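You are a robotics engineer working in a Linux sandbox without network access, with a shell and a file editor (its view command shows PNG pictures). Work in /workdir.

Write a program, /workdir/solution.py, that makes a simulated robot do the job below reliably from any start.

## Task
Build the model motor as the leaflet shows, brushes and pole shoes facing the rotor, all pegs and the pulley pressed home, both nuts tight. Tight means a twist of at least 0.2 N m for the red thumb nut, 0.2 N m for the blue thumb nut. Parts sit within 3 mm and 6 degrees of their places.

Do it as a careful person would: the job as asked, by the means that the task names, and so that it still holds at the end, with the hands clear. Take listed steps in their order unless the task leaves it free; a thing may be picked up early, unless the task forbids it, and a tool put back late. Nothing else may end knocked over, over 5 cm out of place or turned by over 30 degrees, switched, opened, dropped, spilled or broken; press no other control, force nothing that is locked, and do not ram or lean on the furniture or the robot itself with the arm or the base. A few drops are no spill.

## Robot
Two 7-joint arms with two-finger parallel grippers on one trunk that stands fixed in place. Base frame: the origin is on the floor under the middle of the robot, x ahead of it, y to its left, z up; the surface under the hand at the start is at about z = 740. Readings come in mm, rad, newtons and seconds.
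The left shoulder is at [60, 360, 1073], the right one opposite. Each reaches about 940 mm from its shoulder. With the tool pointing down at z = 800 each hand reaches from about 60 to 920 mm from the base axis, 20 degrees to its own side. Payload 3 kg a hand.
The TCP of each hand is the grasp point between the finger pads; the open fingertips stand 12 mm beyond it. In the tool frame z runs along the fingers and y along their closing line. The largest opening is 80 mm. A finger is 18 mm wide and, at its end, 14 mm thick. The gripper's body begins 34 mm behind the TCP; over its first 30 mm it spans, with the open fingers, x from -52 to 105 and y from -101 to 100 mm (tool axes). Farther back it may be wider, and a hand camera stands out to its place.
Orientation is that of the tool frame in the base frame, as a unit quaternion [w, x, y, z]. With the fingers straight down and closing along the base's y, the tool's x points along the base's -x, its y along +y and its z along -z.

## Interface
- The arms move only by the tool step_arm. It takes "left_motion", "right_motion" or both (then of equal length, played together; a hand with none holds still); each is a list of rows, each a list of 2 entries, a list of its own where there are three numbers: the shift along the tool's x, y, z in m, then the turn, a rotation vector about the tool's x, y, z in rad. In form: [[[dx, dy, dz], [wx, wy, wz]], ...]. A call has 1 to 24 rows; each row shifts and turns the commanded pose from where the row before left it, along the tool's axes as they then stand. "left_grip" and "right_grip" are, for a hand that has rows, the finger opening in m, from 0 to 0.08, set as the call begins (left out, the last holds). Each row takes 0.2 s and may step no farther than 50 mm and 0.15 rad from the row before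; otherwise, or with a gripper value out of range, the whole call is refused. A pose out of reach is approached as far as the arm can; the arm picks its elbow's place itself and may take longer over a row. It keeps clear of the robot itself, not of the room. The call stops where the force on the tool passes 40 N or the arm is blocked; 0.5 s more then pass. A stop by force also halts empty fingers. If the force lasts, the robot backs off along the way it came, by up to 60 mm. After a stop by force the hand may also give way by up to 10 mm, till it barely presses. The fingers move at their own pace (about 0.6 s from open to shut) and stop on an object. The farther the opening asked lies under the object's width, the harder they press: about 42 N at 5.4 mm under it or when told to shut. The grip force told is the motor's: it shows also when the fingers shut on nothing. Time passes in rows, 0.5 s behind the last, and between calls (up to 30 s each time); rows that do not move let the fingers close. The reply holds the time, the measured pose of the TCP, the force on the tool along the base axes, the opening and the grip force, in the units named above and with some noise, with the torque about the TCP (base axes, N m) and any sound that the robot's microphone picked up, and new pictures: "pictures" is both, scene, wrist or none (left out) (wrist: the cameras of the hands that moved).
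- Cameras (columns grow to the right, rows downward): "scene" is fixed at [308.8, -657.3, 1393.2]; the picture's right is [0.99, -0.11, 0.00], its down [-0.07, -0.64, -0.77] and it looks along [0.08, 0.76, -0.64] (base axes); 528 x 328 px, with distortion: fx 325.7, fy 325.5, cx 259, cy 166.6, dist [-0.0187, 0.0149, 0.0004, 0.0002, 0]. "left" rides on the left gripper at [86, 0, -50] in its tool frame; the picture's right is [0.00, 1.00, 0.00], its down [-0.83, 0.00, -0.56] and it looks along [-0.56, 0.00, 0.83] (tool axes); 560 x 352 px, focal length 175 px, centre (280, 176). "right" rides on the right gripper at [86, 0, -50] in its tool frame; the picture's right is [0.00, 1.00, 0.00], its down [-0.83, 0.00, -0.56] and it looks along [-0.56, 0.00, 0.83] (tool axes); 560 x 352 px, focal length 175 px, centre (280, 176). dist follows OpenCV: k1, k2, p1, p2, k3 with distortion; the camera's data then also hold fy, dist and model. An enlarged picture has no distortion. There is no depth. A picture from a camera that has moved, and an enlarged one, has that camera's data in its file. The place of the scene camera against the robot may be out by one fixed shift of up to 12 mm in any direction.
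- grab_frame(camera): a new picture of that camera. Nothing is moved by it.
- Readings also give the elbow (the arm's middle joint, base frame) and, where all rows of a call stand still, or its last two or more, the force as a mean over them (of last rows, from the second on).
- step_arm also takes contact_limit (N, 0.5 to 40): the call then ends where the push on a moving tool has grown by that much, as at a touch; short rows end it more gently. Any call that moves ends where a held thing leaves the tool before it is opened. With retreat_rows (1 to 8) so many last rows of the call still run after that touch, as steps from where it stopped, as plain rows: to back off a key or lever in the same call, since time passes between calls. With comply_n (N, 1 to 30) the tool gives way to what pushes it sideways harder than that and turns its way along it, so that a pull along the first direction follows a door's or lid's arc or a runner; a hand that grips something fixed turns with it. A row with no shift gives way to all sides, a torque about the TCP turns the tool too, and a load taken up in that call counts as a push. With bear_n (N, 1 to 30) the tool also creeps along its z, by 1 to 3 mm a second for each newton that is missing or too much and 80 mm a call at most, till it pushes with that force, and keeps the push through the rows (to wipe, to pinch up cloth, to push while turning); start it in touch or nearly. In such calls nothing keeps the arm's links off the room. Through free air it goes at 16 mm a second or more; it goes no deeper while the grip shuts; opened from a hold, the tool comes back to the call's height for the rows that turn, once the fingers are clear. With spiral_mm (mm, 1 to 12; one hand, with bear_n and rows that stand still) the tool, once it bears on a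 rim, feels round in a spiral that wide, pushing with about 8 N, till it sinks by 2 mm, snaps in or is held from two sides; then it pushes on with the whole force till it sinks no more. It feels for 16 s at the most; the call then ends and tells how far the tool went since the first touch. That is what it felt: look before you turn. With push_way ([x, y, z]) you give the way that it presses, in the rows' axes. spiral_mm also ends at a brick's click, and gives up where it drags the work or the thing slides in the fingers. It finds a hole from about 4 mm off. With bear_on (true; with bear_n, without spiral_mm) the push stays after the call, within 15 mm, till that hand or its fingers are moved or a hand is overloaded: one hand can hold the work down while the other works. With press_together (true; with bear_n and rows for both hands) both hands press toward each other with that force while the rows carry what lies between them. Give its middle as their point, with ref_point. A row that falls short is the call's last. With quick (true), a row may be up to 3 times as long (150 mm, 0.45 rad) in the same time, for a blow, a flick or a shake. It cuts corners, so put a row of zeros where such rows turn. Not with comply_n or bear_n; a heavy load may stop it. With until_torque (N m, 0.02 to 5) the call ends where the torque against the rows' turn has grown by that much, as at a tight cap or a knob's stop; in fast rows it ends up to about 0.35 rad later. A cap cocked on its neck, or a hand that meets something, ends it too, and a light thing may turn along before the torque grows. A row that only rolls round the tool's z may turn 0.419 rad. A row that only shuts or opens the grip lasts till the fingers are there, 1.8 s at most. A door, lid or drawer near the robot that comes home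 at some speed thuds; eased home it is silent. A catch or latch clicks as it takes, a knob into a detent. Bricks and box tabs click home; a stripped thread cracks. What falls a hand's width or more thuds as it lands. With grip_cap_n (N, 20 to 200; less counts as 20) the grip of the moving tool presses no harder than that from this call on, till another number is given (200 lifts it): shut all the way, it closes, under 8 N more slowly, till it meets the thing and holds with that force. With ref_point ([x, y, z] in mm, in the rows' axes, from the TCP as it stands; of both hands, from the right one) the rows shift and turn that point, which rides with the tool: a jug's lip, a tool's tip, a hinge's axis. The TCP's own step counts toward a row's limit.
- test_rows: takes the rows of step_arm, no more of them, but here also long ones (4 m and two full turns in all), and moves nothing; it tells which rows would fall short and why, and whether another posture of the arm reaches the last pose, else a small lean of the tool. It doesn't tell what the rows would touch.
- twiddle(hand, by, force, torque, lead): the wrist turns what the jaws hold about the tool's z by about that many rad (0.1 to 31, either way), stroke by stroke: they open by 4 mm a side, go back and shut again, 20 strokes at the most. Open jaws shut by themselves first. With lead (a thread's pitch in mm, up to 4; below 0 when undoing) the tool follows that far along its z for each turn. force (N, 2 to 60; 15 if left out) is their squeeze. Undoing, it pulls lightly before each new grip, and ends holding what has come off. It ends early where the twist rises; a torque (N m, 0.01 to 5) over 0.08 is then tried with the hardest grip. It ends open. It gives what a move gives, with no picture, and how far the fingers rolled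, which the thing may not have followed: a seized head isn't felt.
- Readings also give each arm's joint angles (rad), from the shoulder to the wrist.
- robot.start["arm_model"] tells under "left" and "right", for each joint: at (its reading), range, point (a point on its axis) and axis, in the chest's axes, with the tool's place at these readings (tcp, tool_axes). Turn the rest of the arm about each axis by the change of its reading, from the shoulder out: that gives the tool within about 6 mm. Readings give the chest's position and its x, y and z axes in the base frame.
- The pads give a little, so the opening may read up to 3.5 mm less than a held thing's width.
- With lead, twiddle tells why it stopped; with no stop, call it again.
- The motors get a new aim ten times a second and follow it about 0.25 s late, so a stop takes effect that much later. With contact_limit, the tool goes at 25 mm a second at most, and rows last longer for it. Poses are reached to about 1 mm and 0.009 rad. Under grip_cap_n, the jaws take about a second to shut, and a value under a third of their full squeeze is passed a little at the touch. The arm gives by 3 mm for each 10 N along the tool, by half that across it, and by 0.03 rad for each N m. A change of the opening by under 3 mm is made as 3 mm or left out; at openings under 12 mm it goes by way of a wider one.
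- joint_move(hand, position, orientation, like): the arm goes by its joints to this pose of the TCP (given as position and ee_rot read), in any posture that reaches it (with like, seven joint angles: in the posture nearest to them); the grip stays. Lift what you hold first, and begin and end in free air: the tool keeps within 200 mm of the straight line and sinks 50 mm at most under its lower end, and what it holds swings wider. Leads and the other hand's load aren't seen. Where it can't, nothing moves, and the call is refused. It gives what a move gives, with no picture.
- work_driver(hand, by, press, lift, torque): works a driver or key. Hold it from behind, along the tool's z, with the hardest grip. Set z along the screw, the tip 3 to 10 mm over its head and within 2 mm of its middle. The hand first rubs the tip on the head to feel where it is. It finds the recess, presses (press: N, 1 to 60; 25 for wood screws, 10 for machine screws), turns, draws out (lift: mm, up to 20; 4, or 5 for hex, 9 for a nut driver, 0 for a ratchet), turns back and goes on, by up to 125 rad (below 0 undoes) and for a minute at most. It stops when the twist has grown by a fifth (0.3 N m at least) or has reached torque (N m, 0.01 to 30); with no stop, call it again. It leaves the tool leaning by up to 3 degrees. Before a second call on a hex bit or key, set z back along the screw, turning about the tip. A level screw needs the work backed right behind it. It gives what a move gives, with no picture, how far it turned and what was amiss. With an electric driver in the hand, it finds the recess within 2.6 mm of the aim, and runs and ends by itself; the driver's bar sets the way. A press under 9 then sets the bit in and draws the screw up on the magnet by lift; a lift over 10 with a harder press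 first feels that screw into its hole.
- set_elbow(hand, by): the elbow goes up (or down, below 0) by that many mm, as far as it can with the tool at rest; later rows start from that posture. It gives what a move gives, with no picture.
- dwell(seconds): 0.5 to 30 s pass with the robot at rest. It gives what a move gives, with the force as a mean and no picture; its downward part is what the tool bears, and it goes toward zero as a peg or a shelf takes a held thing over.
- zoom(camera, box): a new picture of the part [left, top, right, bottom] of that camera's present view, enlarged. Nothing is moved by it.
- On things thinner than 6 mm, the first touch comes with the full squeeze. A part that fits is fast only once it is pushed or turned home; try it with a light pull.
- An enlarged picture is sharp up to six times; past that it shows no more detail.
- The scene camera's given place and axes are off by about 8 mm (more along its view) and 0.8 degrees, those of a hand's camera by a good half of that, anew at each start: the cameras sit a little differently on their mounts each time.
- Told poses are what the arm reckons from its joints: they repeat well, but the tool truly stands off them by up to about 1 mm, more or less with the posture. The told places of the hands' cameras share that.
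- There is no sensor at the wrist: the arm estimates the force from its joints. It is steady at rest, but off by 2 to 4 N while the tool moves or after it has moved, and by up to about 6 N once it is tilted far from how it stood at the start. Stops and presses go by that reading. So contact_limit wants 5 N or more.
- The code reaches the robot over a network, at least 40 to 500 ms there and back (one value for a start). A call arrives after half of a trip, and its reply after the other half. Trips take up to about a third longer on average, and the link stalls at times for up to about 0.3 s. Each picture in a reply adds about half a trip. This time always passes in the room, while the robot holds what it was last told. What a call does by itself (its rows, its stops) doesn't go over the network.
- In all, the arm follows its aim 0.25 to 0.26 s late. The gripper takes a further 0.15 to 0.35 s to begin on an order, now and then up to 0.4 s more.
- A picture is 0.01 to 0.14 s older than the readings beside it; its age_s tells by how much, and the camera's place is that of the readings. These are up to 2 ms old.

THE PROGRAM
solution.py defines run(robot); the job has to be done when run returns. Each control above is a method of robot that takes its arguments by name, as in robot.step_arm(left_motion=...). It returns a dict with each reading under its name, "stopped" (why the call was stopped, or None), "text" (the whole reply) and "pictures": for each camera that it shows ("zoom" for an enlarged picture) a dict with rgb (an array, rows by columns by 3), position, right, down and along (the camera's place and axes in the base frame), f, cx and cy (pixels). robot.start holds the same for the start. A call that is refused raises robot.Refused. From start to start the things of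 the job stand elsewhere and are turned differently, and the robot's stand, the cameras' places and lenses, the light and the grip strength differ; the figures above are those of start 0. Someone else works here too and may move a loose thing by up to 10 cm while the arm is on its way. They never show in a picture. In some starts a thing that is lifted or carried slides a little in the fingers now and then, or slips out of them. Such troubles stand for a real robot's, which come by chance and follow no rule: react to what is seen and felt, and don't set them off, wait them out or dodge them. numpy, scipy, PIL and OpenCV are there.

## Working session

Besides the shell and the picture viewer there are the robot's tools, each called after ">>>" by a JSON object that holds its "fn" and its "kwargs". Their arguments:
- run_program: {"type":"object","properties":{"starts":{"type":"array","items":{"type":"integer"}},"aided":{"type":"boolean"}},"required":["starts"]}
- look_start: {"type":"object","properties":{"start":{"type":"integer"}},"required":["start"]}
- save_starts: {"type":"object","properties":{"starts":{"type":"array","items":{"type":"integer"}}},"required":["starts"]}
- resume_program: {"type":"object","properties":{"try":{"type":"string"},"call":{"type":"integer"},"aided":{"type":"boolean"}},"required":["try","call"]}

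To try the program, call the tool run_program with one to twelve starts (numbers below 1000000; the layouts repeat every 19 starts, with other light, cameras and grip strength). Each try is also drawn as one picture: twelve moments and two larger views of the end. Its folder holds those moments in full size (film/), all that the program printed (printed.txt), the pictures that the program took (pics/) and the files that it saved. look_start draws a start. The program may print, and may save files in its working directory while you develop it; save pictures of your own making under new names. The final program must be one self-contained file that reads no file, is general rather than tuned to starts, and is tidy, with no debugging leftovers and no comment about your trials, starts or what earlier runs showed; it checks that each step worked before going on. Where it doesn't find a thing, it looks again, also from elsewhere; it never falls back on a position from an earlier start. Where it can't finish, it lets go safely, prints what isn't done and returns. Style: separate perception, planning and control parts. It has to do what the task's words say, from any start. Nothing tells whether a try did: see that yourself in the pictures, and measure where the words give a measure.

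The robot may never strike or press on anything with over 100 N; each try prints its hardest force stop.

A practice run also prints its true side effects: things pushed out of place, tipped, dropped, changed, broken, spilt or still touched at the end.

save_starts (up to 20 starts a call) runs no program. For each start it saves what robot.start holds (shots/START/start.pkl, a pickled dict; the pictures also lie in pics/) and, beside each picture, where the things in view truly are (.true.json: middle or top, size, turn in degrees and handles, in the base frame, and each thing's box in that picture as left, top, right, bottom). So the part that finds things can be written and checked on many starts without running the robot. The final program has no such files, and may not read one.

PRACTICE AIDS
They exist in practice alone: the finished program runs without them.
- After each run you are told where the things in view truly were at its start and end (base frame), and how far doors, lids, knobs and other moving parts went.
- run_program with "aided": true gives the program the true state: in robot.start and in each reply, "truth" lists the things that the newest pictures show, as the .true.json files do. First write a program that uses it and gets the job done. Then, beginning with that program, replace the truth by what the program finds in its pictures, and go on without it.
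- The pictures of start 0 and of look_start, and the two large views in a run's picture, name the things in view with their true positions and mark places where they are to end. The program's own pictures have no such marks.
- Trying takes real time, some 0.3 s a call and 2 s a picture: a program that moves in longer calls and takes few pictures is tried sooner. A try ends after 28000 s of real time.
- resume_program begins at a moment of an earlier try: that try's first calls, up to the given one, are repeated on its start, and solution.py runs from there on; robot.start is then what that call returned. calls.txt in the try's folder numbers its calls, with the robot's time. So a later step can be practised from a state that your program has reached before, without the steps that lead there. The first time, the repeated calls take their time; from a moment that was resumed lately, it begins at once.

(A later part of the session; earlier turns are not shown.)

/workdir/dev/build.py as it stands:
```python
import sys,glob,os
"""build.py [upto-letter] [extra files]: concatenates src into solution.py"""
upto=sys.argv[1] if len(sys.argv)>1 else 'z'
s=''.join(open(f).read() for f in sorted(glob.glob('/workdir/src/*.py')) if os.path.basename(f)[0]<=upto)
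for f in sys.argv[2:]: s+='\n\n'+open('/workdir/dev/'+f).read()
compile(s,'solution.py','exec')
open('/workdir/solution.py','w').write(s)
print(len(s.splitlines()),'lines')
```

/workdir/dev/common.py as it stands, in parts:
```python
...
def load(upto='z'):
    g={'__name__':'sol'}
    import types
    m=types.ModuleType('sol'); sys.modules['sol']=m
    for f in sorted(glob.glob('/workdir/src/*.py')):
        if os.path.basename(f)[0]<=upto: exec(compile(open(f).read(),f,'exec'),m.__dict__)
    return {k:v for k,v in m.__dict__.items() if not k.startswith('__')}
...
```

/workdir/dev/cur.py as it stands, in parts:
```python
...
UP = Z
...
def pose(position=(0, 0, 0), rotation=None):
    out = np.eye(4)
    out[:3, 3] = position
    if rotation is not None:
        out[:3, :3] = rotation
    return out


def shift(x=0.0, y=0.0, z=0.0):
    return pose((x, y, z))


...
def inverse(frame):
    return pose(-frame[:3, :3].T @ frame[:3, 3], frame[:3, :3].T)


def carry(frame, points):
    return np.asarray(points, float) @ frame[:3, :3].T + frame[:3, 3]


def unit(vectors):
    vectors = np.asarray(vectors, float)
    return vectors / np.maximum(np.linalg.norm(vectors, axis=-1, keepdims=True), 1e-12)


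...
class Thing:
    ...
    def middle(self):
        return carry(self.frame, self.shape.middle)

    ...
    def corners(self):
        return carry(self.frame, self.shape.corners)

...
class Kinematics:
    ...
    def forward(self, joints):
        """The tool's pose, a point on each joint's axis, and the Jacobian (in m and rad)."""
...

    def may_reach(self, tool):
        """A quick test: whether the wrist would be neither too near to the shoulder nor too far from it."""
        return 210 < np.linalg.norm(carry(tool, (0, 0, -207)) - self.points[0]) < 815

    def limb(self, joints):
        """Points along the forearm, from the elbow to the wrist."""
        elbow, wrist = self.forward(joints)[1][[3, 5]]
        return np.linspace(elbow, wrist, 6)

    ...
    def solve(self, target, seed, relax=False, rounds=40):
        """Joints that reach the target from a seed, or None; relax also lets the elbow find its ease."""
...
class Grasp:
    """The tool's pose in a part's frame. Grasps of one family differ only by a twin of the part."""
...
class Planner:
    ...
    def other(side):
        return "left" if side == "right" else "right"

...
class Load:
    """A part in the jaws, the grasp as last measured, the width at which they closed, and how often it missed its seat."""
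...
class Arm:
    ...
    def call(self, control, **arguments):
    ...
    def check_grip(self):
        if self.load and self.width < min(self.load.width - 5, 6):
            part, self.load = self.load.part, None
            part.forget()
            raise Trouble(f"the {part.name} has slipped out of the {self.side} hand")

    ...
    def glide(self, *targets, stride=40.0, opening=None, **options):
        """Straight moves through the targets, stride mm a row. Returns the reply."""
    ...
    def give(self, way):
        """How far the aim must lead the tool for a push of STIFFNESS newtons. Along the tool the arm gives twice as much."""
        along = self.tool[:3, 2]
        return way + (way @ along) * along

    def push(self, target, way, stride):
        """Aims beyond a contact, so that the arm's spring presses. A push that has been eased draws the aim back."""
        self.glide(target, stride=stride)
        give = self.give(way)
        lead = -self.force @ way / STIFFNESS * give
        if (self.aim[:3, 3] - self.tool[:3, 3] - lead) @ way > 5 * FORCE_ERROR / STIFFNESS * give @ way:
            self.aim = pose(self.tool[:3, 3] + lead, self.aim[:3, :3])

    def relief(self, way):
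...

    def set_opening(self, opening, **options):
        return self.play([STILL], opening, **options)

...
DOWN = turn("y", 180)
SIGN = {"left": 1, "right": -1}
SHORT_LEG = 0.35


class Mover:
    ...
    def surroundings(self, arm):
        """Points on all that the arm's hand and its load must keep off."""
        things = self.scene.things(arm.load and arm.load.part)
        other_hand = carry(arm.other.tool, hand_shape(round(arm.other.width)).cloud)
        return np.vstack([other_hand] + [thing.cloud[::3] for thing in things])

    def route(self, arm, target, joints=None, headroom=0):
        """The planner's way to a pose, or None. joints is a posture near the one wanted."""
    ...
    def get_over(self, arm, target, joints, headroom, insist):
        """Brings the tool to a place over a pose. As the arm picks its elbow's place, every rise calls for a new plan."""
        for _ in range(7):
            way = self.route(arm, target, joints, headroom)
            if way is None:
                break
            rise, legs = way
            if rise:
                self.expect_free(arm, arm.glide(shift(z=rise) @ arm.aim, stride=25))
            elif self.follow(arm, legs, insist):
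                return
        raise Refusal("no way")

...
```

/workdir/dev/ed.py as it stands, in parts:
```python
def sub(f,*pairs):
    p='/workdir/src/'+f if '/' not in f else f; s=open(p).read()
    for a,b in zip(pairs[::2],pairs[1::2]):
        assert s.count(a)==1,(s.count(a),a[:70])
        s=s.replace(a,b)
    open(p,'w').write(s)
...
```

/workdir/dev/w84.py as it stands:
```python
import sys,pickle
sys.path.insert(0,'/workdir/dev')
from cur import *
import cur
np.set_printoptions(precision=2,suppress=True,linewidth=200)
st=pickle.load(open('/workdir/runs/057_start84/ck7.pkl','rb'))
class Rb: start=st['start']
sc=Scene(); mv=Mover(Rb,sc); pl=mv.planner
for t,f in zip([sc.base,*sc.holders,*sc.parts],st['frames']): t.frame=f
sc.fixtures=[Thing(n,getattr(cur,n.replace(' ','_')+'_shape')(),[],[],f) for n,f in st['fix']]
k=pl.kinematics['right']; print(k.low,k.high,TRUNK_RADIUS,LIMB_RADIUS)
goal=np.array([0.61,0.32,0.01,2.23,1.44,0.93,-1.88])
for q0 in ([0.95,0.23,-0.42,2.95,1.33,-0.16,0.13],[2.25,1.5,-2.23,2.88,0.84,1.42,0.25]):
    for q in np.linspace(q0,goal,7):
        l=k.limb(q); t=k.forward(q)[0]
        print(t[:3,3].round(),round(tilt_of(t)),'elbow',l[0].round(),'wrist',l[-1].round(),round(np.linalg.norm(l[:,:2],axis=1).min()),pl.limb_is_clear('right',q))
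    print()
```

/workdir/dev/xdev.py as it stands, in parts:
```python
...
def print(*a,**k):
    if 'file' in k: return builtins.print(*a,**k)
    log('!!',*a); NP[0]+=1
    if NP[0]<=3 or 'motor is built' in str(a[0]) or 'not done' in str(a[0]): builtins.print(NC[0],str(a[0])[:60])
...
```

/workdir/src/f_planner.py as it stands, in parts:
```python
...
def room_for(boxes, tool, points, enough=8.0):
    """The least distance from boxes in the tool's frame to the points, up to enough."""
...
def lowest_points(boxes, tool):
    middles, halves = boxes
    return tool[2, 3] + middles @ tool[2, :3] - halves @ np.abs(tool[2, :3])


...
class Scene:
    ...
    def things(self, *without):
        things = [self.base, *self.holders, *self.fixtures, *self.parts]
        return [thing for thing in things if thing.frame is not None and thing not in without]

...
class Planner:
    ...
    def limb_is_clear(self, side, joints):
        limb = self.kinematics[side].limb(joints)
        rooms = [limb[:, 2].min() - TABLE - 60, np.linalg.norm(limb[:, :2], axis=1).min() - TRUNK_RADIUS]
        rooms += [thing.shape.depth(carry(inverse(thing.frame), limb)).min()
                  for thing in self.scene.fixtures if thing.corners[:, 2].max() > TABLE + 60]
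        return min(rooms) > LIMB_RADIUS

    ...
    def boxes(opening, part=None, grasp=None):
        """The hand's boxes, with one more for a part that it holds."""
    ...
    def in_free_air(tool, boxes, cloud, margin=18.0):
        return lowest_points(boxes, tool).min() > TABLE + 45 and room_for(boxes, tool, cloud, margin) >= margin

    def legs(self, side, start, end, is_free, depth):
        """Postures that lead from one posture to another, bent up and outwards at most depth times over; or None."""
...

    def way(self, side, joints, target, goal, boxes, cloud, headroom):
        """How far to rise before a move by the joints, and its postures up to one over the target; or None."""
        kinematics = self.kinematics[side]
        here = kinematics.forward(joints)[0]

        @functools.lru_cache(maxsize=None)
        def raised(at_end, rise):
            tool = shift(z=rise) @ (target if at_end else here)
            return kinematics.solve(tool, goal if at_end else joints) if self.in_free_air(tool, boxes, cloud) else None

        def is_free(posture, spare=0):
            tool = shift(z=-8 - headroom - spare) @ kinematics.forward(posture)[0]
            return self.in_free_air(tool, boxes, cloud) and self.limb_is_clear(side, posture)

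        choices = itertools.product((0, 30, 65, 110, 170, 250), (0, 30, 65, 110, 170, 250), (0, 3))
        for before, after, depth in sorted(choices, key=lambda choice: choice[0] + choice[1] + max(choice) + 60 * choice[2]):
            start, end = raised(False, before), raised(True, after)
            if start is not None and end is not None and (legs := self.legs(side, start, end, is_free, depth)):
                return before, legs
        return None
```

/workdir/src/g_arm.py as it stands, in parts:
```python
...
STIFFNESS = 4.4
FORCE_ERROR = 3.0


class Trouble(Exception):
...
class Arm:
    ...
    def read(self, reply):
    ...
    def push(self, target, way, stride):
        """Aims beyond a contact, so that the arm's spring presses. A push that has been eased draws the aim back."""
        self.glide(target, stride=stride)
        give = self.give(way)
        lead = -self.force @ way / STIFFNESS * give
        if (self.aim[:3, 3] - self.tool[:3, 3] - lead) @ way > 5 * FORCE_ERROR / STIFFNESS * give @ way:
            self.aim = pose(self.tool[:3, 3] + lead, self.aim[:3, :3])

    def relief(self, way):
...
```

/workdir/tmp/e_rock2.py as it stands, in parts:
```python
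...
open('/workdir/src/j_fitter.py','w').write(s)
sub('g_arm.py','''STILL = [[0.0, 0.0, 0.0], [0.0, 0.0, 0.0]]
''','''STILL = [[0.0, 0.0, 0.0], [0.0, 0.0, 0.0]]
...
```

```bash
cd /workdir; ls runs | tail -12; cat dev/xdev.py; cat dev/h6.py; cat dev/h5.py
```

```text
051_start84
052_start84
053_start84
054_start84
055_start84
056_start84
057_start82
057_start84
057_start87
057_start88
057_start90
057_start91
# ---- development wrapper: logging, overlays, checkpoints ----
import pickle, os, time, glob, traceback, builtins
from PIL import Image
np.set_printoptions(precision=2,suppress=True,linewidth=220)
LOG=open('log.txt','w',buffering=1)
def log(*a): print(*a,file=LOG)
CFG=eval(open('/workdir/dev/cfg.txt').read())
NC=[0]; NP=[0]; JOB=[None]; TRUTH={}
def rel(a,b):
    d=inverse(a)@b; return f'{np.round(d[:3,3],1)}{np.round(np.degrees(vector_of(d[:3,:3])),1)}'
def wrel(a,b,shape):
    return f'{np.round(carry(b,shape.middle)-carry(a,shape.middle),1)}{np.round(np.degrees(vector_of(b[:3,:3]@a[:3,:3].T)),1)}'
def print(*a,**k):
    if 'file' in k: return builtins.print(*a,**k)
    log('!!',*a); NP[0]+=1
    if NP[0]<=3 or 'motor is built' in str(a[0]) or 'not done' in str(a[0]): builtins.print(NC[0],str(a[0])[:60])
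class Proxy:
    def __init__(s,r,start): s.r=r; s.start=start; s.Refused=r.Refused
    def __getattr__(s,n):
        f=getattr(s.r,n)
        def g(**k):
            try: r=f(**k)
            except s.Refused as e: NC[0]+=1; log(NC[0],n,'REFUSED',str(e)[:40],JOB[0].mover.arms[k.get('hand','left')].joints,np.array(k.get('like',0)),np.array(k.get('position',0))); raise
            NC[0]+=1
            for t in r.get('truth',[]) or []: TRUTH[t['name']]=t
            if n not in('zoom','grab_frame','dwell'):
                h=k.get('hand') or ('left' if 'left_motion' in k else 'right')
                o={a:(np.round(b,3).tolist() if a!='hand' else b) for a,b in k.items() if a not in('left_motion','right_motion','hand','like','orientation','position')}
                ex=[l for l in r['text'].split('\n') if l and not l.startswith(('left','right','chest','clock','stopped','stops so far'))]
                log(f" {NC[0]} {r['clock']} {n[:4]} {h[0]}",' '.join(f'{a[:12]}={b}' for a,b in o.items()),np.array(r[h+'_position']),'F',np.array(r[h+'_contact_force']),'w',r[h+'_gripper_width'],(r['stopped'] or '').replace('stopped in ','').replace(' (the readings are from after the stop); the commanded pose is now the measured one','').replace(' (right hand)','').replace(' (left hand)','').replace('the force on the tool changed by as much as was asked; the commanded pose now lies on the row','TOUCH@@').split('@@')[0][:130],*[e[:400] for e in ex])
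            return r
        return g
def save_view(v,items,tag):
    im=v.rgb.copy()
    for shape,frame in items:
        idx=shape.edges_seen_from(carry(inverse(frame),v.camera[:3,3]))
        P=carry(frame,shape.edge_points[idx]); P=P[v.shows(P,[i for i in items if i[0] is not shape])]
        for u,w in v.project(P): cv2.circle(im,(int(round(u*16)),int(round(w*16))),10,(255,0,255),-1,cv2.LINE_AA,4)
    Image.fromarray(im).save(f'v{NC[0]:04d}_{tag}.jpg',quality=90)
    if CFG.get('keep'): pickle.dump(({'rgb':v.rgb,'f':v.focal,'cx':v.centre[0]+.5,'cy':v.centre[1]+.5},v.tool,v.camera,[f for _,f in items]),open(f'v{NC[0]:04d}_{tag}.pkl','wb'))
LAST=[None]; PREV=[]
def wrap_(cls,name,fn):
    old=getattr(cls,name)
    setattr(cls,name,lambda self,*a,**k: fn(old,self,*a,**k))
def _pic(old,self,*a):
    LAST[:]=[old(self,*a)]; PREV[:]=[*PREV[-1:],LAST[0]]; return LAST[0]
wrap_(Arm,'picture',_pic)
def _cl(old,self,arm,part,views,*a):
    f=part.frame; r=old(self,arm,part,views,*a); s=edge_support(part.shape,views[-1:],part.frame,self.scene.bodies(part))
    log(f'  look {NC[0]} {r} sup {s[0]:.2f}/{s[1]:.0f}',wrel(f,part.frame,part.shape)); save_view(views[-1],[part.body],'look'); return r
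wrap_(Lookout,'close_look',_cl)
def _ld(old,self,arm):
    g=arm.load.grasp.tool; p=arm.load.part
    try: r=old(self,arm)
    except Trouble:
        if p.frame is not None: save_view(LAST[0],[p.body],'load')
        raise
    F=LAST[0].tool@inverse(arm.load.grasp.tool); s=edge_support(p.shape,LAST,F,self.scene.bodies(p)); d=inverse(arm.load.grasp.tool)@g
    log(f'  load {NC[0]} slid={r} sup {s[0]:.2f}/{s[1]:.0f}',rel(np.eye(4),d)); save_view(LAST[0],[(p.shape,F)],'load'); return r
wrap_(Lookout,'check_load',_ld)
def _mo(old,self,arm,part,views):
    f=self.scene.base.frame; r=old(self,arm,part,views); m=self.scene.motor(); s=edge_support(m.shape,LAST,m.frame,[part.body])
    log(f'  motor {NC[0]} {r} sup {s[0]:.2f}/{s[1]:.0f}',rel(f@part.seat,m.frame@part.seat),m.frame[:3,3]); save_view(LAST[0],[m.body,part.body],'motor'); return r
wrap_(Lookout,'check_motor',_mo)
def _se(old,self,arm,part):
    f=self.scene.base.frame; p0=part.frame; r=old(self,arm,part); m=self.scene.motor(); s=edge_support(part.shape,PREV[:1],part.frame,[m.body]); s2=edge_support(m.shape,LAST,m.frame,[part.body])
    log(f'  seat {NC[0]} proud={r if r is None else round(r,2)} sup {s[0]:.2f} {s2[0]:.2f} base',rel(f,m.frame),'felt',np.round(carry(inverse(f@part.seat),carry(p0,part.shape.middle))-part.shape.middle,1)); save_view(PREV[0],[m.body,part.body],'seat'); return r
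wrap_(Lookout,'measure_seating',_se)
def desc(st): return st and f"{st.side[0]} w{st.grasp.width} tcp{np.round(st.grasp.tool[:3,3],0)} tilt{tilt_of(st.tool):.0f} str{st.cost:.1f} at{np.round(st.tool[:3,3])}"
for _n in('picking','placing','laying','handover','dragging','regripping'):
    def _pl(old,self,*a,_n=_n):
        t=time.time(); r=old(self,*a); log(f'  {_n} {a[0].name} {time.time()-t:.0f}s',[desc(x) for x in r] if isinstance(r,list) else (desc(r[0]),wrel(r[0].tool,r[1],a[0].shape)) if isinstance(r,tuple) else desc(r))
        if r is None and _n!='placing': pickle.dump(state(JOB[0]),open(f'none{NC[0]}.pkl','wb'))
        return r
    wrap_(Planner,_n,_pl)
def _way(old,self,side,joints,target,goal,*a):
    r=old(self,side,joints,target,goal,*a)
    if r is None or r[0]>110 or len(r[1])>3: log('  way',r and (r[0],len(r[1])),joints,goal)
    return r
wrap_(Planner,'way',_way)
_fm=fit_mount
def fit_mount(*a):
    r=_fm(*a); log(f'  mount {r[0]:.2f}',rel(NOMINAL_MOUNT,r[1]),r[2][:3,3],round(np.degrees(np.arctan2(r[2][1,0],r[2][0,0])),1)); return r
_tb=Fitter.twist_borne
def _tb2(arm,way):
    r=_tb(arm,way); log('  twist',round(r,2),arm.moment); return r
Fitter.twist_borne=staticmethod(_tb2)
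_find=find
def find(thing,*a):
    r=_find(thing,*a); log(f'  find {thing.name} {r[0]:.2f}',r[1] is not None and (np.round(carry(r[1],thing.shape.middle)),r[1][2,:3])); return r
_fs=find_on_seat
def find_on_seat(part,*a):
    r=_fs(part,*a); log(f'  onseat {part.name} {r[0]:.2f}'); return r
def _cf(old,self,thing,frame,**k):
    r=old(self,thing,frame,**k); log('  confirm',thing.name,np.round(carry(frame,thing.shape.middle)),r is not None and wrel(frame,r,thing.shape)); return r
wrap_(Lookout,'confirm',_cf)
def state(job):
    sc=job.scene
    return dict(n=NC[0],frames=[t.frame for t in [sc.base,*sc.holders,*sc.parts]],mounted=[p.mounted for p in sc.parts],fix=[(f.name,f.frame) for f in sc.fixtures],
      arms={s:(a.mount,a.aim) for s,a in job.mover.arms.items()},start=START[0])
def restore(sc,st):
    for t,f in zip([sc.base,*sc.holders,*sc.parts],st['frames']): t.frame=f
    for p,m in zip(sc.parts,st['mounted']): p.mounted=m
    sc.fixtures=[Thing(n,globals()[n.replace(' ','_')+'_shape'](),[],[],f) for n,f in st['fix']]
class Halt(Exception): pass
def _mount(old,self,part):
    k=self.scene.parts.index(part); pickle.dump(state(self),open(f'ck{k}.pkl','wb')); log(f'== {k} {part.name} call {NC[0]}')
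    if k>=CFG.get('stop',99): raise Halt
    return old(self,part)
wrap_(Job,'mount',_mount)
def _cg(old,self):
    pickle.dump(state(self),open('ck_s.pkl','wb')); log(f'== surveyed call {NC[0]}')
    if CFG.get('stop')==-1: raise Halt
    return old(self)
wrap_(Job,'clear_ground',_cg)
START=[None]
def run(robot):
    global ATTEMPTS
    ATTEMPTS=CFG.get('attempts',ATTEMPTS)
    st=CFG.get('resume') and pickle.load(open('/workdir/runs/'+CFG['resume']+'.pkl','rb'))
    START[0]=st['start'] if st else {**robot.start,'pictures':{k:{'rgb':np.broadcast_to(np.uint8(0),v['rgb'].shape),'f':v['f']} for k,v in robot.start['pictures'].items()}}
    global job
    job=JOB[0]=Job(Proxy(robot,START[0]))
    globals()["st"]=st
    if st:
        NC[0]=CFG.get('call',st['n']); restore(job.scene,st); r=robot.dwell(seconds=.5); NC[0]+=1
        for s,a in job.mover.arms.items(): a.read(r); a.mount,a.aim=st['arms'][s]
        job.lookout.first_survey=lambda:None
        if not CFG.get('clear'): job.clear_ground=lambda:None
    if 'hook' in CFG: exec(open('/workdir/dev/'+CFG['hook']).read(),globals())
    try: job.run()
    except Halt: pass
    except Exception: log(traceback.format_exc()); builtins.print(traceback.format_exc()[-500:])
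    pickle.dump(state(job),open('ck_end.pkl','wb')); log('== end',NC[0],time.process_time())
# deliberately mis-believed tilt about the closing line, just before a pressed part enters
_rng=np.random.default_rng(CFG.get('seed',0)+int(abs(job.mover.arms['left'].tool[0,3])*10))
def _en(old,self,arm,start,home):
    p=arm.load.part
    if p.fit=='pressed' and _rng.random()<CFG.get('p',1) and not getattr(p,'_done',0):
        p._done=1; d=_rng.choice([-1,1])*_rng.uniform(2,4.5); log('  TILT',p.name,round(d,1))
        foot=pose(self.scene.seat_of(p)[:3,3]+p.travel*self.scene.seat_of(p)[:3,:3]@p.way*CFG.get('k',.3),home[:3,:3]); c=inverse(home)@foot@turn('y',d)@inverse(foot)@home
        _H[:]=[c]; return old(self,arm,start@c,home@c)
    _H[:]=[]; return old(self,arm,start,home)
_H=[]
wrap_(Fitter,'enter',_en)
def _ro(old,self,*a):
    log('  ROCK'); r=old(self,*a); log('  ROCKED',a[0].load and a[0].load.part.fast); return r
wrap_(Fitter,'rock',_ro)
def _pu(old,self,t,*a):
    r=old(self,t,*a)
    if gap(self.aim,t)[0]>.1 and gap(self.aim,self.tool)[0]>.01: log('  EASED',gap(self.aim,t)[0])
wrap_(Arm,'push',_pu)
_p=job.scene.parts[7]; _a=job.mover.arms['right']
job.scene.move_base(shift(0,1,0)@job.scene.base.frame)
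_p.frame=job.scene.seat_of(_p)@shift(z=2); _a.aim=_a.tool
job.mover.arms['left'].aim=job.mover.arms['left'].tool
log(job.lookout.check_seating(_a,_p),TRUTH.get('green brush holder'))
```

```bash
cd /workdir; python3 dev/build.py z >/dev/null; cp solution.py dev/cur.py; python3 dev/w84.py; W=220 dev/lg 057_start84 560 580
```

```text
[-2.86 -1.73 -2.86  0.1  -2.86 -0.58 -3.65] [2.86 1.73 2.86 3.04 2.86 3.12 2.08] 120.0 70.0
[ 345. -355.  801.] 14 elbow [ 172. -261. 1363.] wrist [ 255. -253.  980.] 313 True
[ 371. -291.  787.] 6 elbow [ 177. -259. 1361.] wrist [ 290. -226.  986.] 314 True
[ 395. -221.  784.] 11 elbow [ 183. -258. 1358.] wrist [ 323. -198.  996.] 316 True
[ 416. -149.  795.] 22 elbow [ 188. -257. 1355.] wrist [ 354. -170. 1010.] 318 True
[431. -76. 818.] 33 elbow [ 194. -256. 1352.] wrist [ 383. -143. 1028.] 321 True
[442.  -7. 855.] 45 elbow [ 199. -257. 1350.] wrist [ 410. -117. 1049.] 325 True
[448.  55. 905.] 56 elbow [ 205. -257. 1347.] wrist [ 435.  -93. 1074.] 329 True

[ 344. -361. 1051.] 14 elbow [ -85.  -76. 1146.] wrist [ 249. -265. 1230.] 114 False
[ 375. -388.  959.] 16 elbow [  15.  -54. 1179.] wrist [ 336. -278. 1151.] 56 False
[ 376. -381.  847.] 22 elbow [ 104.  -66. 1208.] wrist [ 385. -292. 1053.] 123 False
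[ 362. -316.  753.] 28 elbow [ 171. -101. 1238.] wrist [ 401. -275.  971.] 199 True
[ 365. -197.  720.] 36 elbow [ 213. -150. 1272.] wrist [ 409. -221.  939.] 260 True
[399. -58. 772.] 46 elbow [ 224. -206. 1310.] wrist [ 423. -151.  975.] 305 True
[448.  55. 905.] 56 elbow [ 205. -257. 1347.] wrist [ 435.  -93. 1074.] 329 True

 60 60.0 join l  [560.6 261.7 999.5] F [-0.8  0.9  0.1] w 80.0 
 61 62.4 join l  [348.3 -96.3 985.4] F [-0.2 -0.4 -0.3] w 80.0 
 64 65.8 join l  [489.9 -96.  892.3] F [-2.1  1.1  1. ] w 80.0 
 67 69.9 join l  [447.3 -80.7 861.3] F [-0.7  0.  -0.3] w 80.0 
 70 74.2 join l  [449.1 -96.1 836.1] F [0.9 0.6 0.1] w 80.0 
 73 77.2 join l  [ 436.9 -106.7  861.4] F [-0.5  0.1 -0.9] w 80.0 
  mount 0.91 [0.5 1.4 1.6][-0.3 -0.4  0.1] [ 450.54 -100.52  762.56] -90.0
  mount 0.44 [0.4 1.3 1.7][-0.4 -0.4  0.2] [450.54 -99.86 762.54] 90.0
  mount 0.41 [0.6 1.4 1.7][-0.4 -0.4  0.1] [450.62 -84.36 762.55] 90.0
  mount 0.41 [0.5 1.3 1.6][-0.4 -0.4  0.1] [ 450.47 -120.61  762.55] 90.0
  mount 0.31 [0.4 1.3 1.7][-0.4 -0.4  0.2] [ 450.51 -115.74  762.55] -90.1
  mount 0.29 [0.4 1.2 1.7][-0.4 -0.4  0.2] [450.49 -85.2  762.57] -90.1
 76 86.0 join l  [599.8 281.6 941.4] F [-0.5 -1.3 -0.1] w 80.0 
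 77 88.3 join l  [ 449.8  640.4 1009.9] F [-1.2 -0.9  0.2] w 80.0 
 78 91.3 join r  [ 350.5 -100.7  985.8] F [ 1.  -0.4  0.3] w 80.0 
 81 94.7 join r  [ 493.5 -100.9  893.4] F [1.3 2.3 0.1] w 80.0 
 84 98.7 join r  [ 450.3 -116.1  861.5] F [1.  0.6 0.4] w 80.0 
 87 103.0 join r  [ 452.  -100.9  836.4] F [ 0.8 -0.5 -1.1] w 80.0 
 90 106.3 join r  [439.3 -89.8 861.8] F [ 0.4  0.6 -0.5] w 80.0 
  mount 0.93 [-3.8  2.1  1.8][-0.  -0.1  0.5] [ 450.16 -100.24  761.75] -90.1
  mount 0.46 [-4.3  2.   2. ][-0.   0.1  0.4] [450.13 -99.64 761.72] 90.1
  mount 0.45 [-3.8  2.1  1.9][ 0.  -0.1  0.5] [450.18 -84.12 761.7 ] 90.0
  mount 0.39 [-3.8  2.1  1.8][ 0.  -0.1  0.5] [ 450.14 -120.29  761.71] 90.0
  mount 0.27 [-3.6  2.3  2. ][ 0.  -0.2  0.3] [ 450.35 -116.77  761.67] -89.9
  mount 0.31 [-3.8  2.2  1.9][ 0.  -0.1  0.5] [450.22 -84.9  761.68] -90.0
  find leaflet 0.28 (array([657., 406., 788.]), array([-0.,  0.,  1.]))
  find leaflet 0.89 (array([686., -97., 788.]), array([-0., -0.,  1.]))
  find leaflet 0.54 (array([ 693., -195.,  788.]), array([-0.,  0.,  1.]))
  find leaflet 0.85 (array([686., -98., 788.]), array([-0.,  0.,  1.]))
  find parts holder 0.99 (array([476., 105., 750.]), array([-0., -0.,  1.]))
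  find parts holder 0.95 (array([ 493., -310.,  750.]), array([-0., -0.,  1.]))
  find rotor 0.77 (array([ 278., -151.,  770.]), array([-0., -0.,  1.]))
  find red pole shoe 0.79 (array([314.,  47., 755.]), array([-0.,  1.,  0.]))
  find blue pole shoe 0.73 (array([ 400., -522.,  754.]), array([ 0.  , -0.99,  0.14]))
  find bridge 0.90 (array([523., 310., 745.]), array([0., 0., 1.]))
  find black post 0.70 (array([586., 110., 747.]), array([1., 0., 0.]))
  find white post 0.69 (array([ 596., -310.,  747.]), array([ 1., -0.,  0.]))
  find yellow brush holder 0.81 (array([459., 220., 747.]), array([ 1., -0.,  0.]))
  find green brush holder 0.76 (array([ 349., -354.,  747.]), array([-1.,  0.,  0.]))
  find black cap 0.84 (array([305., 204., 747.]), array([ 1., -0.,  0.]))
  find white cap 0.84 (array([ 345., -216.,  747.]), array([ 1., -0.,  0.]))
 560 828.2 join r  [ 546.2 -410.1  927. ] F [-0.4  0.2  1.1] w 34.2 
 561 830.5 join r  [ 331.9 -339.3  839.3] F [-0.4  0.2  0.1] w 34.2 
 562 831.3 step r right_grip=0.034 [ 332.1 -339.2  839. ] F [-1.3  0.9  0.1] w 34.2 
  look 564 True sup 0.88/167 [ 0.4 -0.3  0. ][0.2 0.2 0.2]
 565 834.4 step r  [ 338.8 -349.4  794.9] F [ 0.8 -2.2 -0.6] w 34.2 
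  look 567 True sup 0.85/158 [-0.  -0.1  0. ][0.1 0.2 0. ]
 568 838.2 step r contact_limi=7.0 [ 345.8 -357.1  756.9] F [ 2.1 -0.4 -0.6] w 34.2 
 569 839.5 step r right_grip=0.0 [ 345.8 -357.6  757. ] F [ 0.1 -0.7 -0.4] w 25.0 
 570 840.9 step r contact_limi=16 [ 345.3 -357.9  768.4] F [ 1.9 -1.1 -2.1] w 25.0 
 571 842.6 step r  [ 345.7 -357.5  802. ] F [ 0.5  0.6 -1.2] w 25.0 
  load 573 slid=False sup 0.78/99 [ 0.  -0.2 -0.2][-0.  -0.3 -0. ]
  placing green brush holder 0s None
  handover green brush holder 1s ['r w25.5 tcp[-10.   0.  17.] tilt56 str0.0 at[449.  56. 904.]', 'l w13.5 tcp[ 0.  0. 50.] tilt56 str0.9 at[455.  88. 915.]']
  way (250, 3) [ 0.95  0.23 -0.42  2.95  1.33 -0.16  0.13] [ 0.61  0.32  0.01  2.23  1.44  0.93 -1.88]
 574 849.2 step r  [ 345.8 -358.4 1052.4] F [ 0.6 -0.5 -2.9] w 25.0 
  way None [ 2.25  1.5  -2.23  2.88  0.84  1.42  0.25] [ 0.61  0.32  0.01  2.23  1.44  0.93 -1.88]
  way None [ 2.25  1.5  -2.23  2.88  0.84  1.42  0.25] [ 0.61  0.32  0.01  2.23  1.44  0.93 -1.88]
  way None [ 2.25  1.5  -2.23  2.88  0.84  1.42  0.25] [ 0.61  0.32  0.01  2.23  1.44  0.93 -1.88]
!! the right arm has no free way
  placing green brush holder 0s None
  handover green brush holder 1s ['r w25.5 tcp[-10.   0.  17.] tilt52 str0.0 at[452.  57. 905.]', 'l w13.5 tcp[ 0. -2. 47.] tilt52 str0.0 at[447.  86. 914.]']
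  way None [ 2.25  1.5  -2.23  2.88  0.84  1.42  0.25] [ 0.7   0.26  0.03  2.3   1.73  0.64 -2.65]
  way None [ 2.25  1.5  -2.23  2.88  0.84  1.42  0.25] [ 0.7   0.26  0.03  2.3   1.73  0.64 -2.65]
  way None [ 2.25  1.5  -2.23  2.88  0.84  1.42  0.25] [ 0.7   0.26  0.03  2.3   1.73  0.64 -2.65]
!! the right arm has no free way
  placing green brush holder 0s None
  handover green brush holder 0s ['r w25.5 tcp[-10.   0.  17.] tilt56 str1.2 at[452.  57. 906.]', 'l w13.5 tcp[ 0. -2. 47.] tilt56 str2.1 at[443.  86. 912.]']
  way None [ 2.25  1.5  -2.23  2.88  0.84  1.42  0.25] [ 1.78  0.43 -1.01  2.37  2.27  0.76 -3.16]
  way None [ 2.25  1.5  -2.23  2.88  0.84  1.42  0.25] [ 1.78  0.43 -1.01  2.37  2.27  0.76 -3.16]
  way None [ 2.25  1.5  -2.23  2.88  0.84  1.42  0.25] [ 1.78  0.43 -1.01  2.37  2.27  0.76 -3.16]
!! the right arm has no free way
  placing green brush holder 0s None
  handover green brush holder 0s ['r w25.5 tcp[-10.   0.  17.] tilt52 str0.0 at[460.  60. 870.]', 'l w13.5 tcp[ 0. -2. 47.] tilt52 str1.6 at[439.  82. 879.]']
  way None [ 2.25  1.5  -2.23  2.88  0.84  1.42  0.25] [ 0.58  0.49  0.01  2.04  1.13  1.05 -2.68]
  way None [ 2.25  1.5  -2.23  2.88  0.84  1.42  0.25] [ 0.58  0.49  0.01  2.04  1.13  1.05 -2.68]
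  way None [ 2.25  1.5  -2.23  2.88  0.84  1.42  0.25] [ 0.58  0.49  0.01  2.04  1.13  1.05 -2.68]
!! the right arm has no free way
  placing green brush holder 0s None
  handover green brush holder 0s ['r w25.5 tcp[-10.   0.  17.] tilt56 str2.5 at[443.  59. 906.]', 'l w13.5 tcp[ 0. -1. 43.] tilt56 str0.8 at[452.  85. 911.]']
  way None [ 2.25  1.5  -2.23  2.88  0.84  1.42  0.25] [-0.44  0.64  1.22  2.39 -2.54  0.69  1.36]
  way None [ 2.25  1.5  -2.23  2.88  0.84  1.42  0.25] [-0.44  0.64  1.22  2.39 -2.54  0.69  1.36]
  way None [ 2.25  1.5  -2.23  2.88  0.84  1.42  0.25] [-0.44  0.64  1.22  2.39 -2.54  0.69  1.36]
!! the right arm has no free way
  laying green brush holder 0s r w25.5 tcp[-10.   0.  17.] tilt15 str0.0 at[ 478. -327.  777.]
  way None [ 2.25  1.5  -2.23  2.88  0.84  1.42  0.25] [ 0.16  0.1  -0.1   2.64  0.62  0.46 -2.08]
  way None [ 2.25  1.5  -2.23  2.88  0.84  1.42  0.25] [ 0.16  0.1  -0.1   2.64  0.62  0.46 -2.08]
  way None [ 2.25  1.5  -2.23  2.88  0.84  1.42  0.25] [ 0.16  0.1  -0.1   2.64  0.62  0.46 -2.08]
 575 865.9 step r contact_limi=7.0 [ 346.7 -359.1  933.4] F [ 1.5  0.4 -0.7] w 25.0 
 576 871.4 step r contact_limi=7.0 [ 346.8 -360.4  814.4] F [ 0.1  2.3 -0.4] w 25.0 
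 577 873.8 step r contact_limi=7.0 [ 346.7 -360.4  769.6] F [ 1.9  0.8 -0.7] w 25.0 
 578 876.1 step r contact_limi=7.0 [ 346.6 -360.4  756.7] F [ 0.3 -0.5 -1.1] w 25.0 row 8: TOUCH
 579 877.3 step r right_grip=0.034 [ 346.6 -360.4  756.7] F [ 0.6 -0.6 -1.7] w 34.0 
```

```bash
cd /workdir; cp -r src tmp/src_057; cat > dev/e1.py <<'EOF'
import sys; sys.path.insert(0,'/workdir/dev')
from ed import sub
s=open('/workdir/src/f_planner.py').read()
i=s.index("    def way(self, side, joints")
s=s[:i]+'''    def perches(self, side, tool, joints, boxes, cloud):
        """(cost, rise, joints) of the places in free air over a pose. Those beyond a gap in the arm's reach come dear."""
        found, toll = [], 0
        for rise in (0, 30, 65, 110, 170, 250):
            posture = self.kinematics[side].solve(shift(z=rise) @ tool, joints)
            if posture is None:
                toll = 1000
            elif self.in_free_air(shift(z=rise) @ tool, boxes, cloud):
                found.append((rise + toll, rise, posture))
        return found

    def way(self, side, joints, target, goal, boxes, cloud, headroom):
        """How far to rise before a move by the joints, and its postures up to one over the target; or None."""
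        kinematics = self.kinematics[side]

        def is_free(posture, spare=0):
            tool = shift(z=-8 - headroom - spare) @ kinematics.forward(posture)[0]
            return self.in_free_air(tool, boxes, cloud) and self.limb_is_clear(side, posture)

        choices = [(before + after + max(before, after) + 60 * depth, rise, start, end, depth)
                   for (before, rise, start), (after, _, end), depth in itertools.product(
                       self.perches(side, kinematics.forward(joints)[0], joints, boxes, cloud),
                       self.perches(side, target, goal, boxes, cloud), (0, 3))]
        for _, rise, start, end, depth in sorted(choices, key=first):
            if legs := self.legs(side, start, end, is_free, depth):
                return rise, legs
        return None
'''
open('/workdir/src/f_planner.py','w').write(s)
sub('g_arm.py','''        lead = -self.force @ way / STIFFNESS * give
        if (self.aim[:3, 3] - self.tool[:3, 3] - lead) @ way > 5 * FORCE_ERROR / STIFFNESS * give @ way:
            self.aim = pose(self.tool[:3, 3] + lead, self.aim[:3, :3])
''','''        meant, felt = STIFFNESS * (self.aim[:3, 3] - self.tool[:3, 3]) @ way / (give @ way), -self.force @ way
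        if meant > FORCE_STOP and felt < meant / 2:
            self.aim = pose(self.tool[:3, 3] + felt / STIFFNESS * give, self.aim[:3, :3])
''','FORCE_ERROR = 3.0\n','FORCE_ERROR = 3.0\nFORCE_STOP = 38.0\n')
EOF
python3 dev/e1.py; grep -n "EASED" -B3 runs/057_start*/log.txt | cut -c1-200 | head -70
```

```text
runs/057_start82/log.txt-343- 391 565.1 step r  [ 547.6 -181.3  801.8] F [ -2.2 -17.2   0.9] w 33.0 
runs/057_start82/log.txt-344- 392 566.3 step r  [ 547.7 -179.1  801.6] F [ -4.2 -22.2   3. ] w 33.0 
runs/057_start82/log.txt-345- 393 567.5 step r  [ 546.9 -177.3  801.6] F [ -2.  -27.    2.4] w 33.0  heard: snap
runs/057_start82/log.txt:346:  EASED 3.680119691946074
--
runs/057_start87/log.txt-326- 372 540.0 step r contact_limi=14 [550.4 -36.7 802. ] F [ 1.5 -2.1 -1.3] w 33.0 
runs/057_start87/log.txt-327- 373 542.3 step r  [551.  -31.3 801.7] F [  0.1 -16.4   1.3] w 33.0 
runs/057_start87/log.txt-328- 374 543.5 step r  [551.4 -30.1 801.7] F [ -0.6 -21.7   2.2] w 33.0 
runs/057_start87/log.txt:329:  EASED 4.186107029887018
--
runs/057_start90/log.txt-363- 423 603.4 step r bear_n=15 push_way=[-0.997, 0.009, -0.079] spiral_mm=2 [ 500.5 -183.1  801.3] F [ 1.4 -1.4  1.9] w 32.9 row 3: it sank and bears again, or is held from t
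runs/057_start90/log.txt-364- 424 605.2 step r  [ 500.3 -181.8  801.5] F [  0.  -18.3   2.7] w 32.9 
runs/057_start90/log.txt-365- 425 606.4 step r  [ 500.5 -180.   801.4] F [ -0.6 -25.1   4.5] w 32.9 
runs/057_start90/log.txt:366:  EASED 3.505602962585073
```

```bash
cd /workdir; cat > dev/e1.py <<'EOF'
import sys; sys.path.insert(0,'/workdir/dev')
from ed import sub
sub('g_arm.py','''        give = self.give(way)
        meant, felt = STIFFNESS * (self.aim[:3, 3] - self.tool[:3, 3]) @ way / (give @ way), -self.force @ way
        if meant > FORCE_STOP and felt < meant / 2:
            self.aim = pose(self.tool[:3, 3] + felt / STIFFNESS * give, self.aim[:3, :3])
''','''        lead, felt = (self.aim[:3, 3] - self.tool[:3, 3]) @ way, -self.force @ way
        if felt < lead * STIFFNESS / 2 - 4 * FORCE_ERROR:
            self.aim = pose(self.tool[:3, 3] + felt / STIFFNESS * self.give(way), self.aim[:3, :3])
''','FORCE_STOP = 38.0\n','',
'''    def set_opening(self, opening''','''    def raise_elbow(self):
        self.call("set_elbow", hand=self.side, by=300)
        self.check_grip()

    def set_opening(self, opening''')
sub('h_mover.py','''            way = self.route(arm, target, joints, headroom)
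            if way is None:
''','''            way = self.route(arm, target, joints, headroom)
            if way is None and arm.kinematics.limb(arm.joints)[0, 2] < LOW_ELBOW:
                arm.raise_elbow()
                way = self.route(arm, target, joints, headroom)
            if way is None:
''','SHORT_LEG = 0.35\n','SHORT_LEG = 0.35\nLOW_ELBOW = 1250.0\n')
EOF
python3 dev/e1.py; python3 dev/build.py z >/dev/null; cp solution.py dev/cur.py; cat >> dev/w84.py <<'EOF'
import time
p=sc.parts[7]; a=mv.arms['right']; a.other.tool=shift(450,640,1010)@DOWN
q0=np.array([0.95,0.23,-0.42,2.95,1.33,-0.16,0.13]); a.joints=q0; a.tool=k.forward(q0)[0]; a.width=25
p.frame=shift(z=45)@p.frame
a.load=Load(p,Grasp(inverse(p.frame)@a.tool,25.5,np.zeros(3)),25)
t=time.time(); w=mv.route(a,k.forward(goal)[0],goal); print(w,time.time()-t)
for q in w[1]: print(k.forward(q)[0][:3,3])
EOF
python3 dev/w84.py | tail -12; grep -c "way (" runs/04[0-9]*/log.txt | head -30; grep -h "  way " runs/0[345]*/log.txt | cut -c1-16 | sort | uniq -c
```

```text
[ 344. -361. 1051.] 14 elbow [ -85.  -76. 1146.] wrist [ 249. -265. 1230.] 114 False
[ 375. -388.  959.] 16 elbow [  15.  -54. 1179.] wrist [ 336. -278. 1151.] 56 False
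[ 376. -381.  847.] 22 elbow [ 104.  -66. 1208.] wrist [ 385. -292. 1053.] 123 False
[ 362. -316.  753.] 28 elbow [ 171. -101. 1238.] wrist [ 401. -275.  971.] 199 True
[ 365. -197.  720.] 36 elbow [ 213. -150. 1272.] wrist [ 409. -221.  939.] 260 True
[399. -58. 772.] 46 elbow [ 224. -206. 1310.] wrist [ 423. -151.  975.] 305 True
[448.  55. 905.] 56 elbow [ 205. -257. 1347.] wrist [ 435.  -93. 1074.] 329 True

(250, [array([ 2.34,  0.65, -2.23,  2.45,  0.47,  1.61, -0.32]), array([ 1.48,  0.37, -1.12,  2.35,  0.88,  1.3 , -0.98]), array([ 0.62,  0.09, -0.01,  2.25,  1.29,  0.98, -1.64])]) 0.1254739761352539
[ 375.23 -263.99 1052.77]
[ 415.74 -127.71  891.81]
[ 447.48   55.01 1014.98]
runs/040_start62/log.txt:3
runs/040_start63/log.txt:1
runs/040_start64/log.txt:1
runs/040_start65/log.txt:1
runs/040_start66/log.txt:1
runs/040_start67/log.txt:0
runs/040_start68/log.txt:0
runs/040_start69/log.txt:0
runs/040_start70/log.txt:0
runs/040_start71/log.txt:0
runs/041_start0/log.txt:2
runs/041_start1/log.txt:0
runs/041_start13/log.txt:0
runs/041_start2/log.txt:0
runs/041_start3/log.txt:0
runs/041_start4/log.txt:0
runs/041_start5/log.txt:3
runs/041_start6/log.txt:3
runs/041_start7/log.txt:1
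runs/041_start9/log.txt:0
runs/042_start14/log.txt:0
runs/042_start16/log.txt:3
runs/042_start17/log.txt:0
runs/042_start25/log.txt:0
runs/042_start27/log.txt:1
runs/042_start29/log.txt:0
runs/042_start30/log.txt:1
runs/042_start31/log.txt:0
runs/042_start34/log.txt:1
runs/042_start37/log.txt:1
      1   way (0, 250) [
      2   way (0, 4) [ 0
      9   way (0, 4) [ 1
     13   way (0, 4) [-0
      5   way (0, 4) [-1
      1   way (0, 4) [0.
      1   way (0, 5) [ 1
      4   way (0, 5) [-0
      2   way (0, 7) [-0
      2   way (110, 170)
      1   way (110, 250)
      1   way (170, 1) [
      2   way (170, 2) [
      1   way (170, 250)
      1   way (170, 65) 
      1   way (250, 110)
      1   way (250, 250)
      1   way (250, 3) [
     11   way (30, 4) [ 
      1   way (30, 5) [ 
      2   way (30, 7) [-
      1   way (65, 170) 
      1   way None [ 0.0
      1   way None [ 0.1
      3   way None [ 1.6
      2   way None [ 1.7
     21   way None [ 2.2
      5   way None [-0.3
      6   way None [-0.7
```

```bash
cd /workdir; cat >> dev/w84.py <<'EOF'
bx=pl.boxes(25,p,a.load.grasp); cl=mv.surroundings(a)
for r in (0,30,65,110,170,250):
    t=shift(z=r)@a.tool; print(r,k.solve(t,q0),pl.in_free_air(t,bx,cl),room_for(bx,t,cl,30),lowest_points(bx,t).min(), np.linalg.norm(carry(t,(0,0,-207))-k.points[0]))
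print([(c,r) for c,r,_ in pl.perches('right',k.forward(goal)[0],goal,bx,cl)])
print([(t.name,t.middle.round(),t.corners[:,2].max().round()) for t in sc.things() if np.linalg.norm(t.middle-a.tool[:3,3])<200])
EOF
python3 dev/w84.py | tail -8; sed -n 1,66p src/f_planner.py
```

```text
0 [ 0.95  0.23 -0.42  2.95  1.33 -0.16  0.13] False 30.0 770.2776714558102 269.28657479589936
30 None True 30.0 800.2776714558102 262.87430265166967
65 None True 30.0 835.2776714558102 259.608959582378
110 None True 30.0 880.2776714558102 262.3037768301973
170 None True 30.0 940.2776714558102 277.45008667862083
250 [ 2.62  1.17 -2.48  2.93  0.48  1.13  0.58] True 30.0 1020.2776714558099 314.7680462543149
[(0, 0), (30, 30), (65, 65), (110, 110), (170, 170), (250, 250)]
[('parts holder', array([ 493., -310.,  750.]), np.float64(760.0)), ('pulley rest', array([ 301., -439.,  745.]), np.float64(750.0)), ('green brush holder', array([ 349., -354.,  792.]), np.float64(798.0)), ('blue pole shoe', array([ 400., -522.,  754.]), np.float64(771.0)), ('blue nut', array([ 412., -438.,  747.]), np.float64(754.0))]


BODY_MARGIN = 4.0
LIMB_RADIUS = 70.0
TRUNK_RADIUS = 120.0
JAW_PLAY = 8.0
LEAST_ROOM = 0.8


@functools.lru_cache(maxsize=None)
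def hand_boxes(opening):
    """Middles and half sizes of the hand's boxes; the six of the fingers come first."""
    ranges = np.vstack([finger_boxes(opening), np.add(HAND_BODY, (-BODY_MARGIN, BODY_MARGIN) * 3)]).reshape(-1, 3, 2)
    return ranges.mean(axis=2), np.diff(ranges, axis=2)[..., 0] / 2


def room_for(boxes, tool, points, enough=8.0):
    """The least distance from boxes in the tool's frame to the points, up to enough."""
    middles, halves = boxes
    local = (points - tool[:3, 3]) @ tool[:3, :3]
    local = local[local[:, 2] < (middles + halves)[:, 2].max() + enough]
    local = local[np.all(np.abs(local[:, :2]) < (np.abs(middles) + halves)[:, :2].max(axis=0) + enough, axis=1)]
    outside = np.maximum(np.abs(local[:, None] - middles) - halves, 0)
    return np.sqrt(np.einsum("nbd,nbd->nb", outside, outside).min(initial=enough ** 2))


def room_along(boxes, tools, points):
    room = np.inf
    for tool in tools:
        room = min(room, room_for(boxes, tool, points))
        if room < LEAST_ROOM:
            break
    return room


def lowest_points(boxes, tool):
    middles, halves = boxes
    return tool[2, 3] + middles @ tool[2, :3] - halves @ np.abs(tool[2, :3])


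def clears_table(tool, opening):
    heights = lowest_points(hand_boxes(opening), tool) - TABLE
    return heights[:6].min() > 0 and heights[6:].min() > 12


def hands_apart(one, others):
    """How far apart at least the two hands are, for one grasp and several others on the same part."""
    (middles, halves), relative = hand_boxes(one.opening), inverse(one.tool) @ np.array([g.tool for g in others])
    other_middles, other_halves = np.array([hand_boxes(g.opening) for g in others]).transpose(1, 0, 2, 3)
    rotations = relative[:, :3, :3]
    offsets = (other_middles @ rotations.transpose(0, 2, 1) + relative[:, None, :3, 3])[:, None] - middles[:, None]
    along_one = np.abs(offsets) - halves[:, None] - (other_halves @ np.abs(rotations).transpose(0, 2, 1))[:, None]
    along_other = np.abs(offsets @ rotations[:, None]) - other_halves[:, None] - (halves @ np.abs(rotations))[:, :, None]
    return np.maximum(along_one, along_other).max(axis=3).min(axis=(1, 2))


def tilt_of(tool):
    return np.degrees(np.arccos(np.clip(-tool[2, 2], -1, 1)))


def cramp(room):
    """The cost of having little room."""
    return 3.0 * max(1 - room / 6, 0) ** 2


@dataclass(eq=False)
```

```bash
cd /workdir; cat > dev/e1.py <<'EOF'
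import sys; sys.path.insert(0,'/workdir/dev')
from ed import sub
sub('e_kinematics.py','''    def may_reach(self, tool):
        """A quick test: whether the wrist would be neither too near to the shoulder nor too far from it."""
        return 210 < np.linalg.norm(carry(tool, (0, 0, -207)) - self.points[0]) < 815
''','''    def reach(self, tool):
        """From the shoulder to the wrist."""
        return carry(tool, (0, 0, -207)) - self.points[0]

    def may_reach(self, tool):
        """A quick test: whether the wrist would be neither too near to the shoulder nor too far from it."""
        return 210 < np.linalg.norm(self.reach(tool)) < 815

    def way_up(self, tool):
        """The shift for each mm of a rise: straight up, or a little outwards where the wrist would near the shoulder."""
        reach = self.reach(tool)
        slant = np.arcsin(min(285 / np.linalg.norm(reach), 1)) - np.arctan2(np.linalg.norm(reach[:2]), -reach[2])
        return UP + np.tan(np.clip(slant, 0, 0.35)) * unit(reach * (1, 1, 0))
''')
sub('f_planner.py','''        found, toll = [], 0
        for rise in (0, 30, 65, 110, 170, 250):
            posture = self.kinematics[side].solve(shift(z=rise) @ tool, joints)
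            if posture is None:
                toll = 1000
            elif self.in_free_air(shift(z=rise) @ tool, boxes, cloud):
''','''        kinematics, found, toll = self.kinematics[side], [], 0
        for rise in (0, 30, 65, 110, 170, 250):
            perch = pose(rise * kinematics.way_up(tool)) @ tool
            posture = kinematics.solve(perch, joints)
            if posture is None:
                toll = 1000
            elif self.in_free_air(perch, boxes, cloud):
''')
sub('h_mover.py','''arm.glide(shift(z=rise) @ arm.aim, stride=25)''','''arm.glide(pose(rise * arm.kinematics.way_up(arm.tool)) @ arm.aim, stride=25)''')
EOF
python3 dev/e1.py; python3 dev/build.py z >/dev/null; cp solution.py dev/cur.py; python3 dev/w84.py | tail -13
```

```text
[431. -76. 818.] 33 elbow [ 194. -256. 1352.] wrist [ 383. -143. 1028.] 321 True
[442.  -7. 855.] 45 elbow [ 199. -257. 1350.] wrist [ 410. -117. 1049.] 325 True
[448.  55. 905.] 56 elbow [ 205. -257. 1347.] wrist [ 435.  -93. 1074.] 329 True

[ 344. -361. 1051.] 14 elbow [ -85.  -76. 1146.] wrist [ 249. -265. 1230.] 114 False
[ 375. -388.  959.] 16 elbow [  15.  -54. 1179.] wrist [ 336. -278. 1151.] 56 False
[ 376. -381.  847.] 22 elbow [ 104.  -66. 1208.] wrist [ 385. -292. 1053.] 123 False
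[ 362. -316.  753.] 28 elbow [ 171. -101. 1238.] wrist [ 401. -275.  971.] 199 True
[ 365. -197.  720.] 36 elbow [ 213. -150. 1272.] wrist [ 409. -221.  939.] 260 True
[399. -58. 772.] 46 elbow [ 224. -206. 1310.] wrist [ 423. -151.  975.] 305 True
[448.  55. 905.] 56 elbow [ 205. -257. 1347.] wrist [ 435.  -93. 1074.] 329 True

None 0.15740633010864258Traceback (most recent call last):
  File "/workdir/dev/w84.py", line 24, in <module>
    for q in w[1]: print(k.forward(q)[0][:3,3])
             ~^^^
TypeError: 'NoneType' object is not subscriptable
```

```bash
cd /workdir; sed -i 's/^for q in w\[1\]/for q in (w[1] if w else [])/; s/t=shift(z=r)@a.tool;/t=pose(r*k.way_up(a.tool))@a.tool;/' dev/w84.py; cat >> dev/w84.py <<'EOF'
print(k.way_up(a.tool), k.forward(q0)[1].round())
EOF
python3 dev/w84.py | tail -16
```

```text
None 0.1578388214111328
0 [ 0.95  0.23 -0.42  2.95  1.33 -0.16  0.13] False 30.0 770.2776714558102 269.28657479589936
30 None True 30.0 800.2776714558102 271.07985713381436
65 None True 30.0 835.2776714558102 277.6046017018519
110 [ 2.43  0.74 -1.98  3.    0.85  0.58  0.52] True 30.0 880.2776714558102 292.47790292068856
170 [ 2.46  0.88 -2.16  2.92  0.69  0.8   0.55] True 30.0 940.2776714558102 321.91905166776866
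250 [ 2.42  0.96 -2.3   2.76  0.55  1.02  0.56] True 30.0 1020.2776714558099 373.91039044971603
[(0, 0), (30, 30), (65, 65), (110, 110), (170, 170), (250, 250)]
[('parts holder', array([ 493., -310.,  750.]), np.float64(760.0)), ('pulley rest', array([ 301., -439.,  745.]), np.float64(750.0)), ('green brush holder', array([ 349., -354.,  792.]), np.float64(798.0)), ('blue pole shoe', array([ 400., -522.,  754.]), np.float64(771.0)), ('blue nut', array([ 412., -438.,  747.]), np.float64(754.0))]
[0.27 0.05 1.  ] [[  60. -360. 1073.]
 [  60. -360. 1073.]
 [ 102. -301. 1381.]
 [ 172. -261. 1363.]
 [ 255. -253.  980.]
 [ 255. -253.  980.]
 [ 331. -335.  897.]]
```

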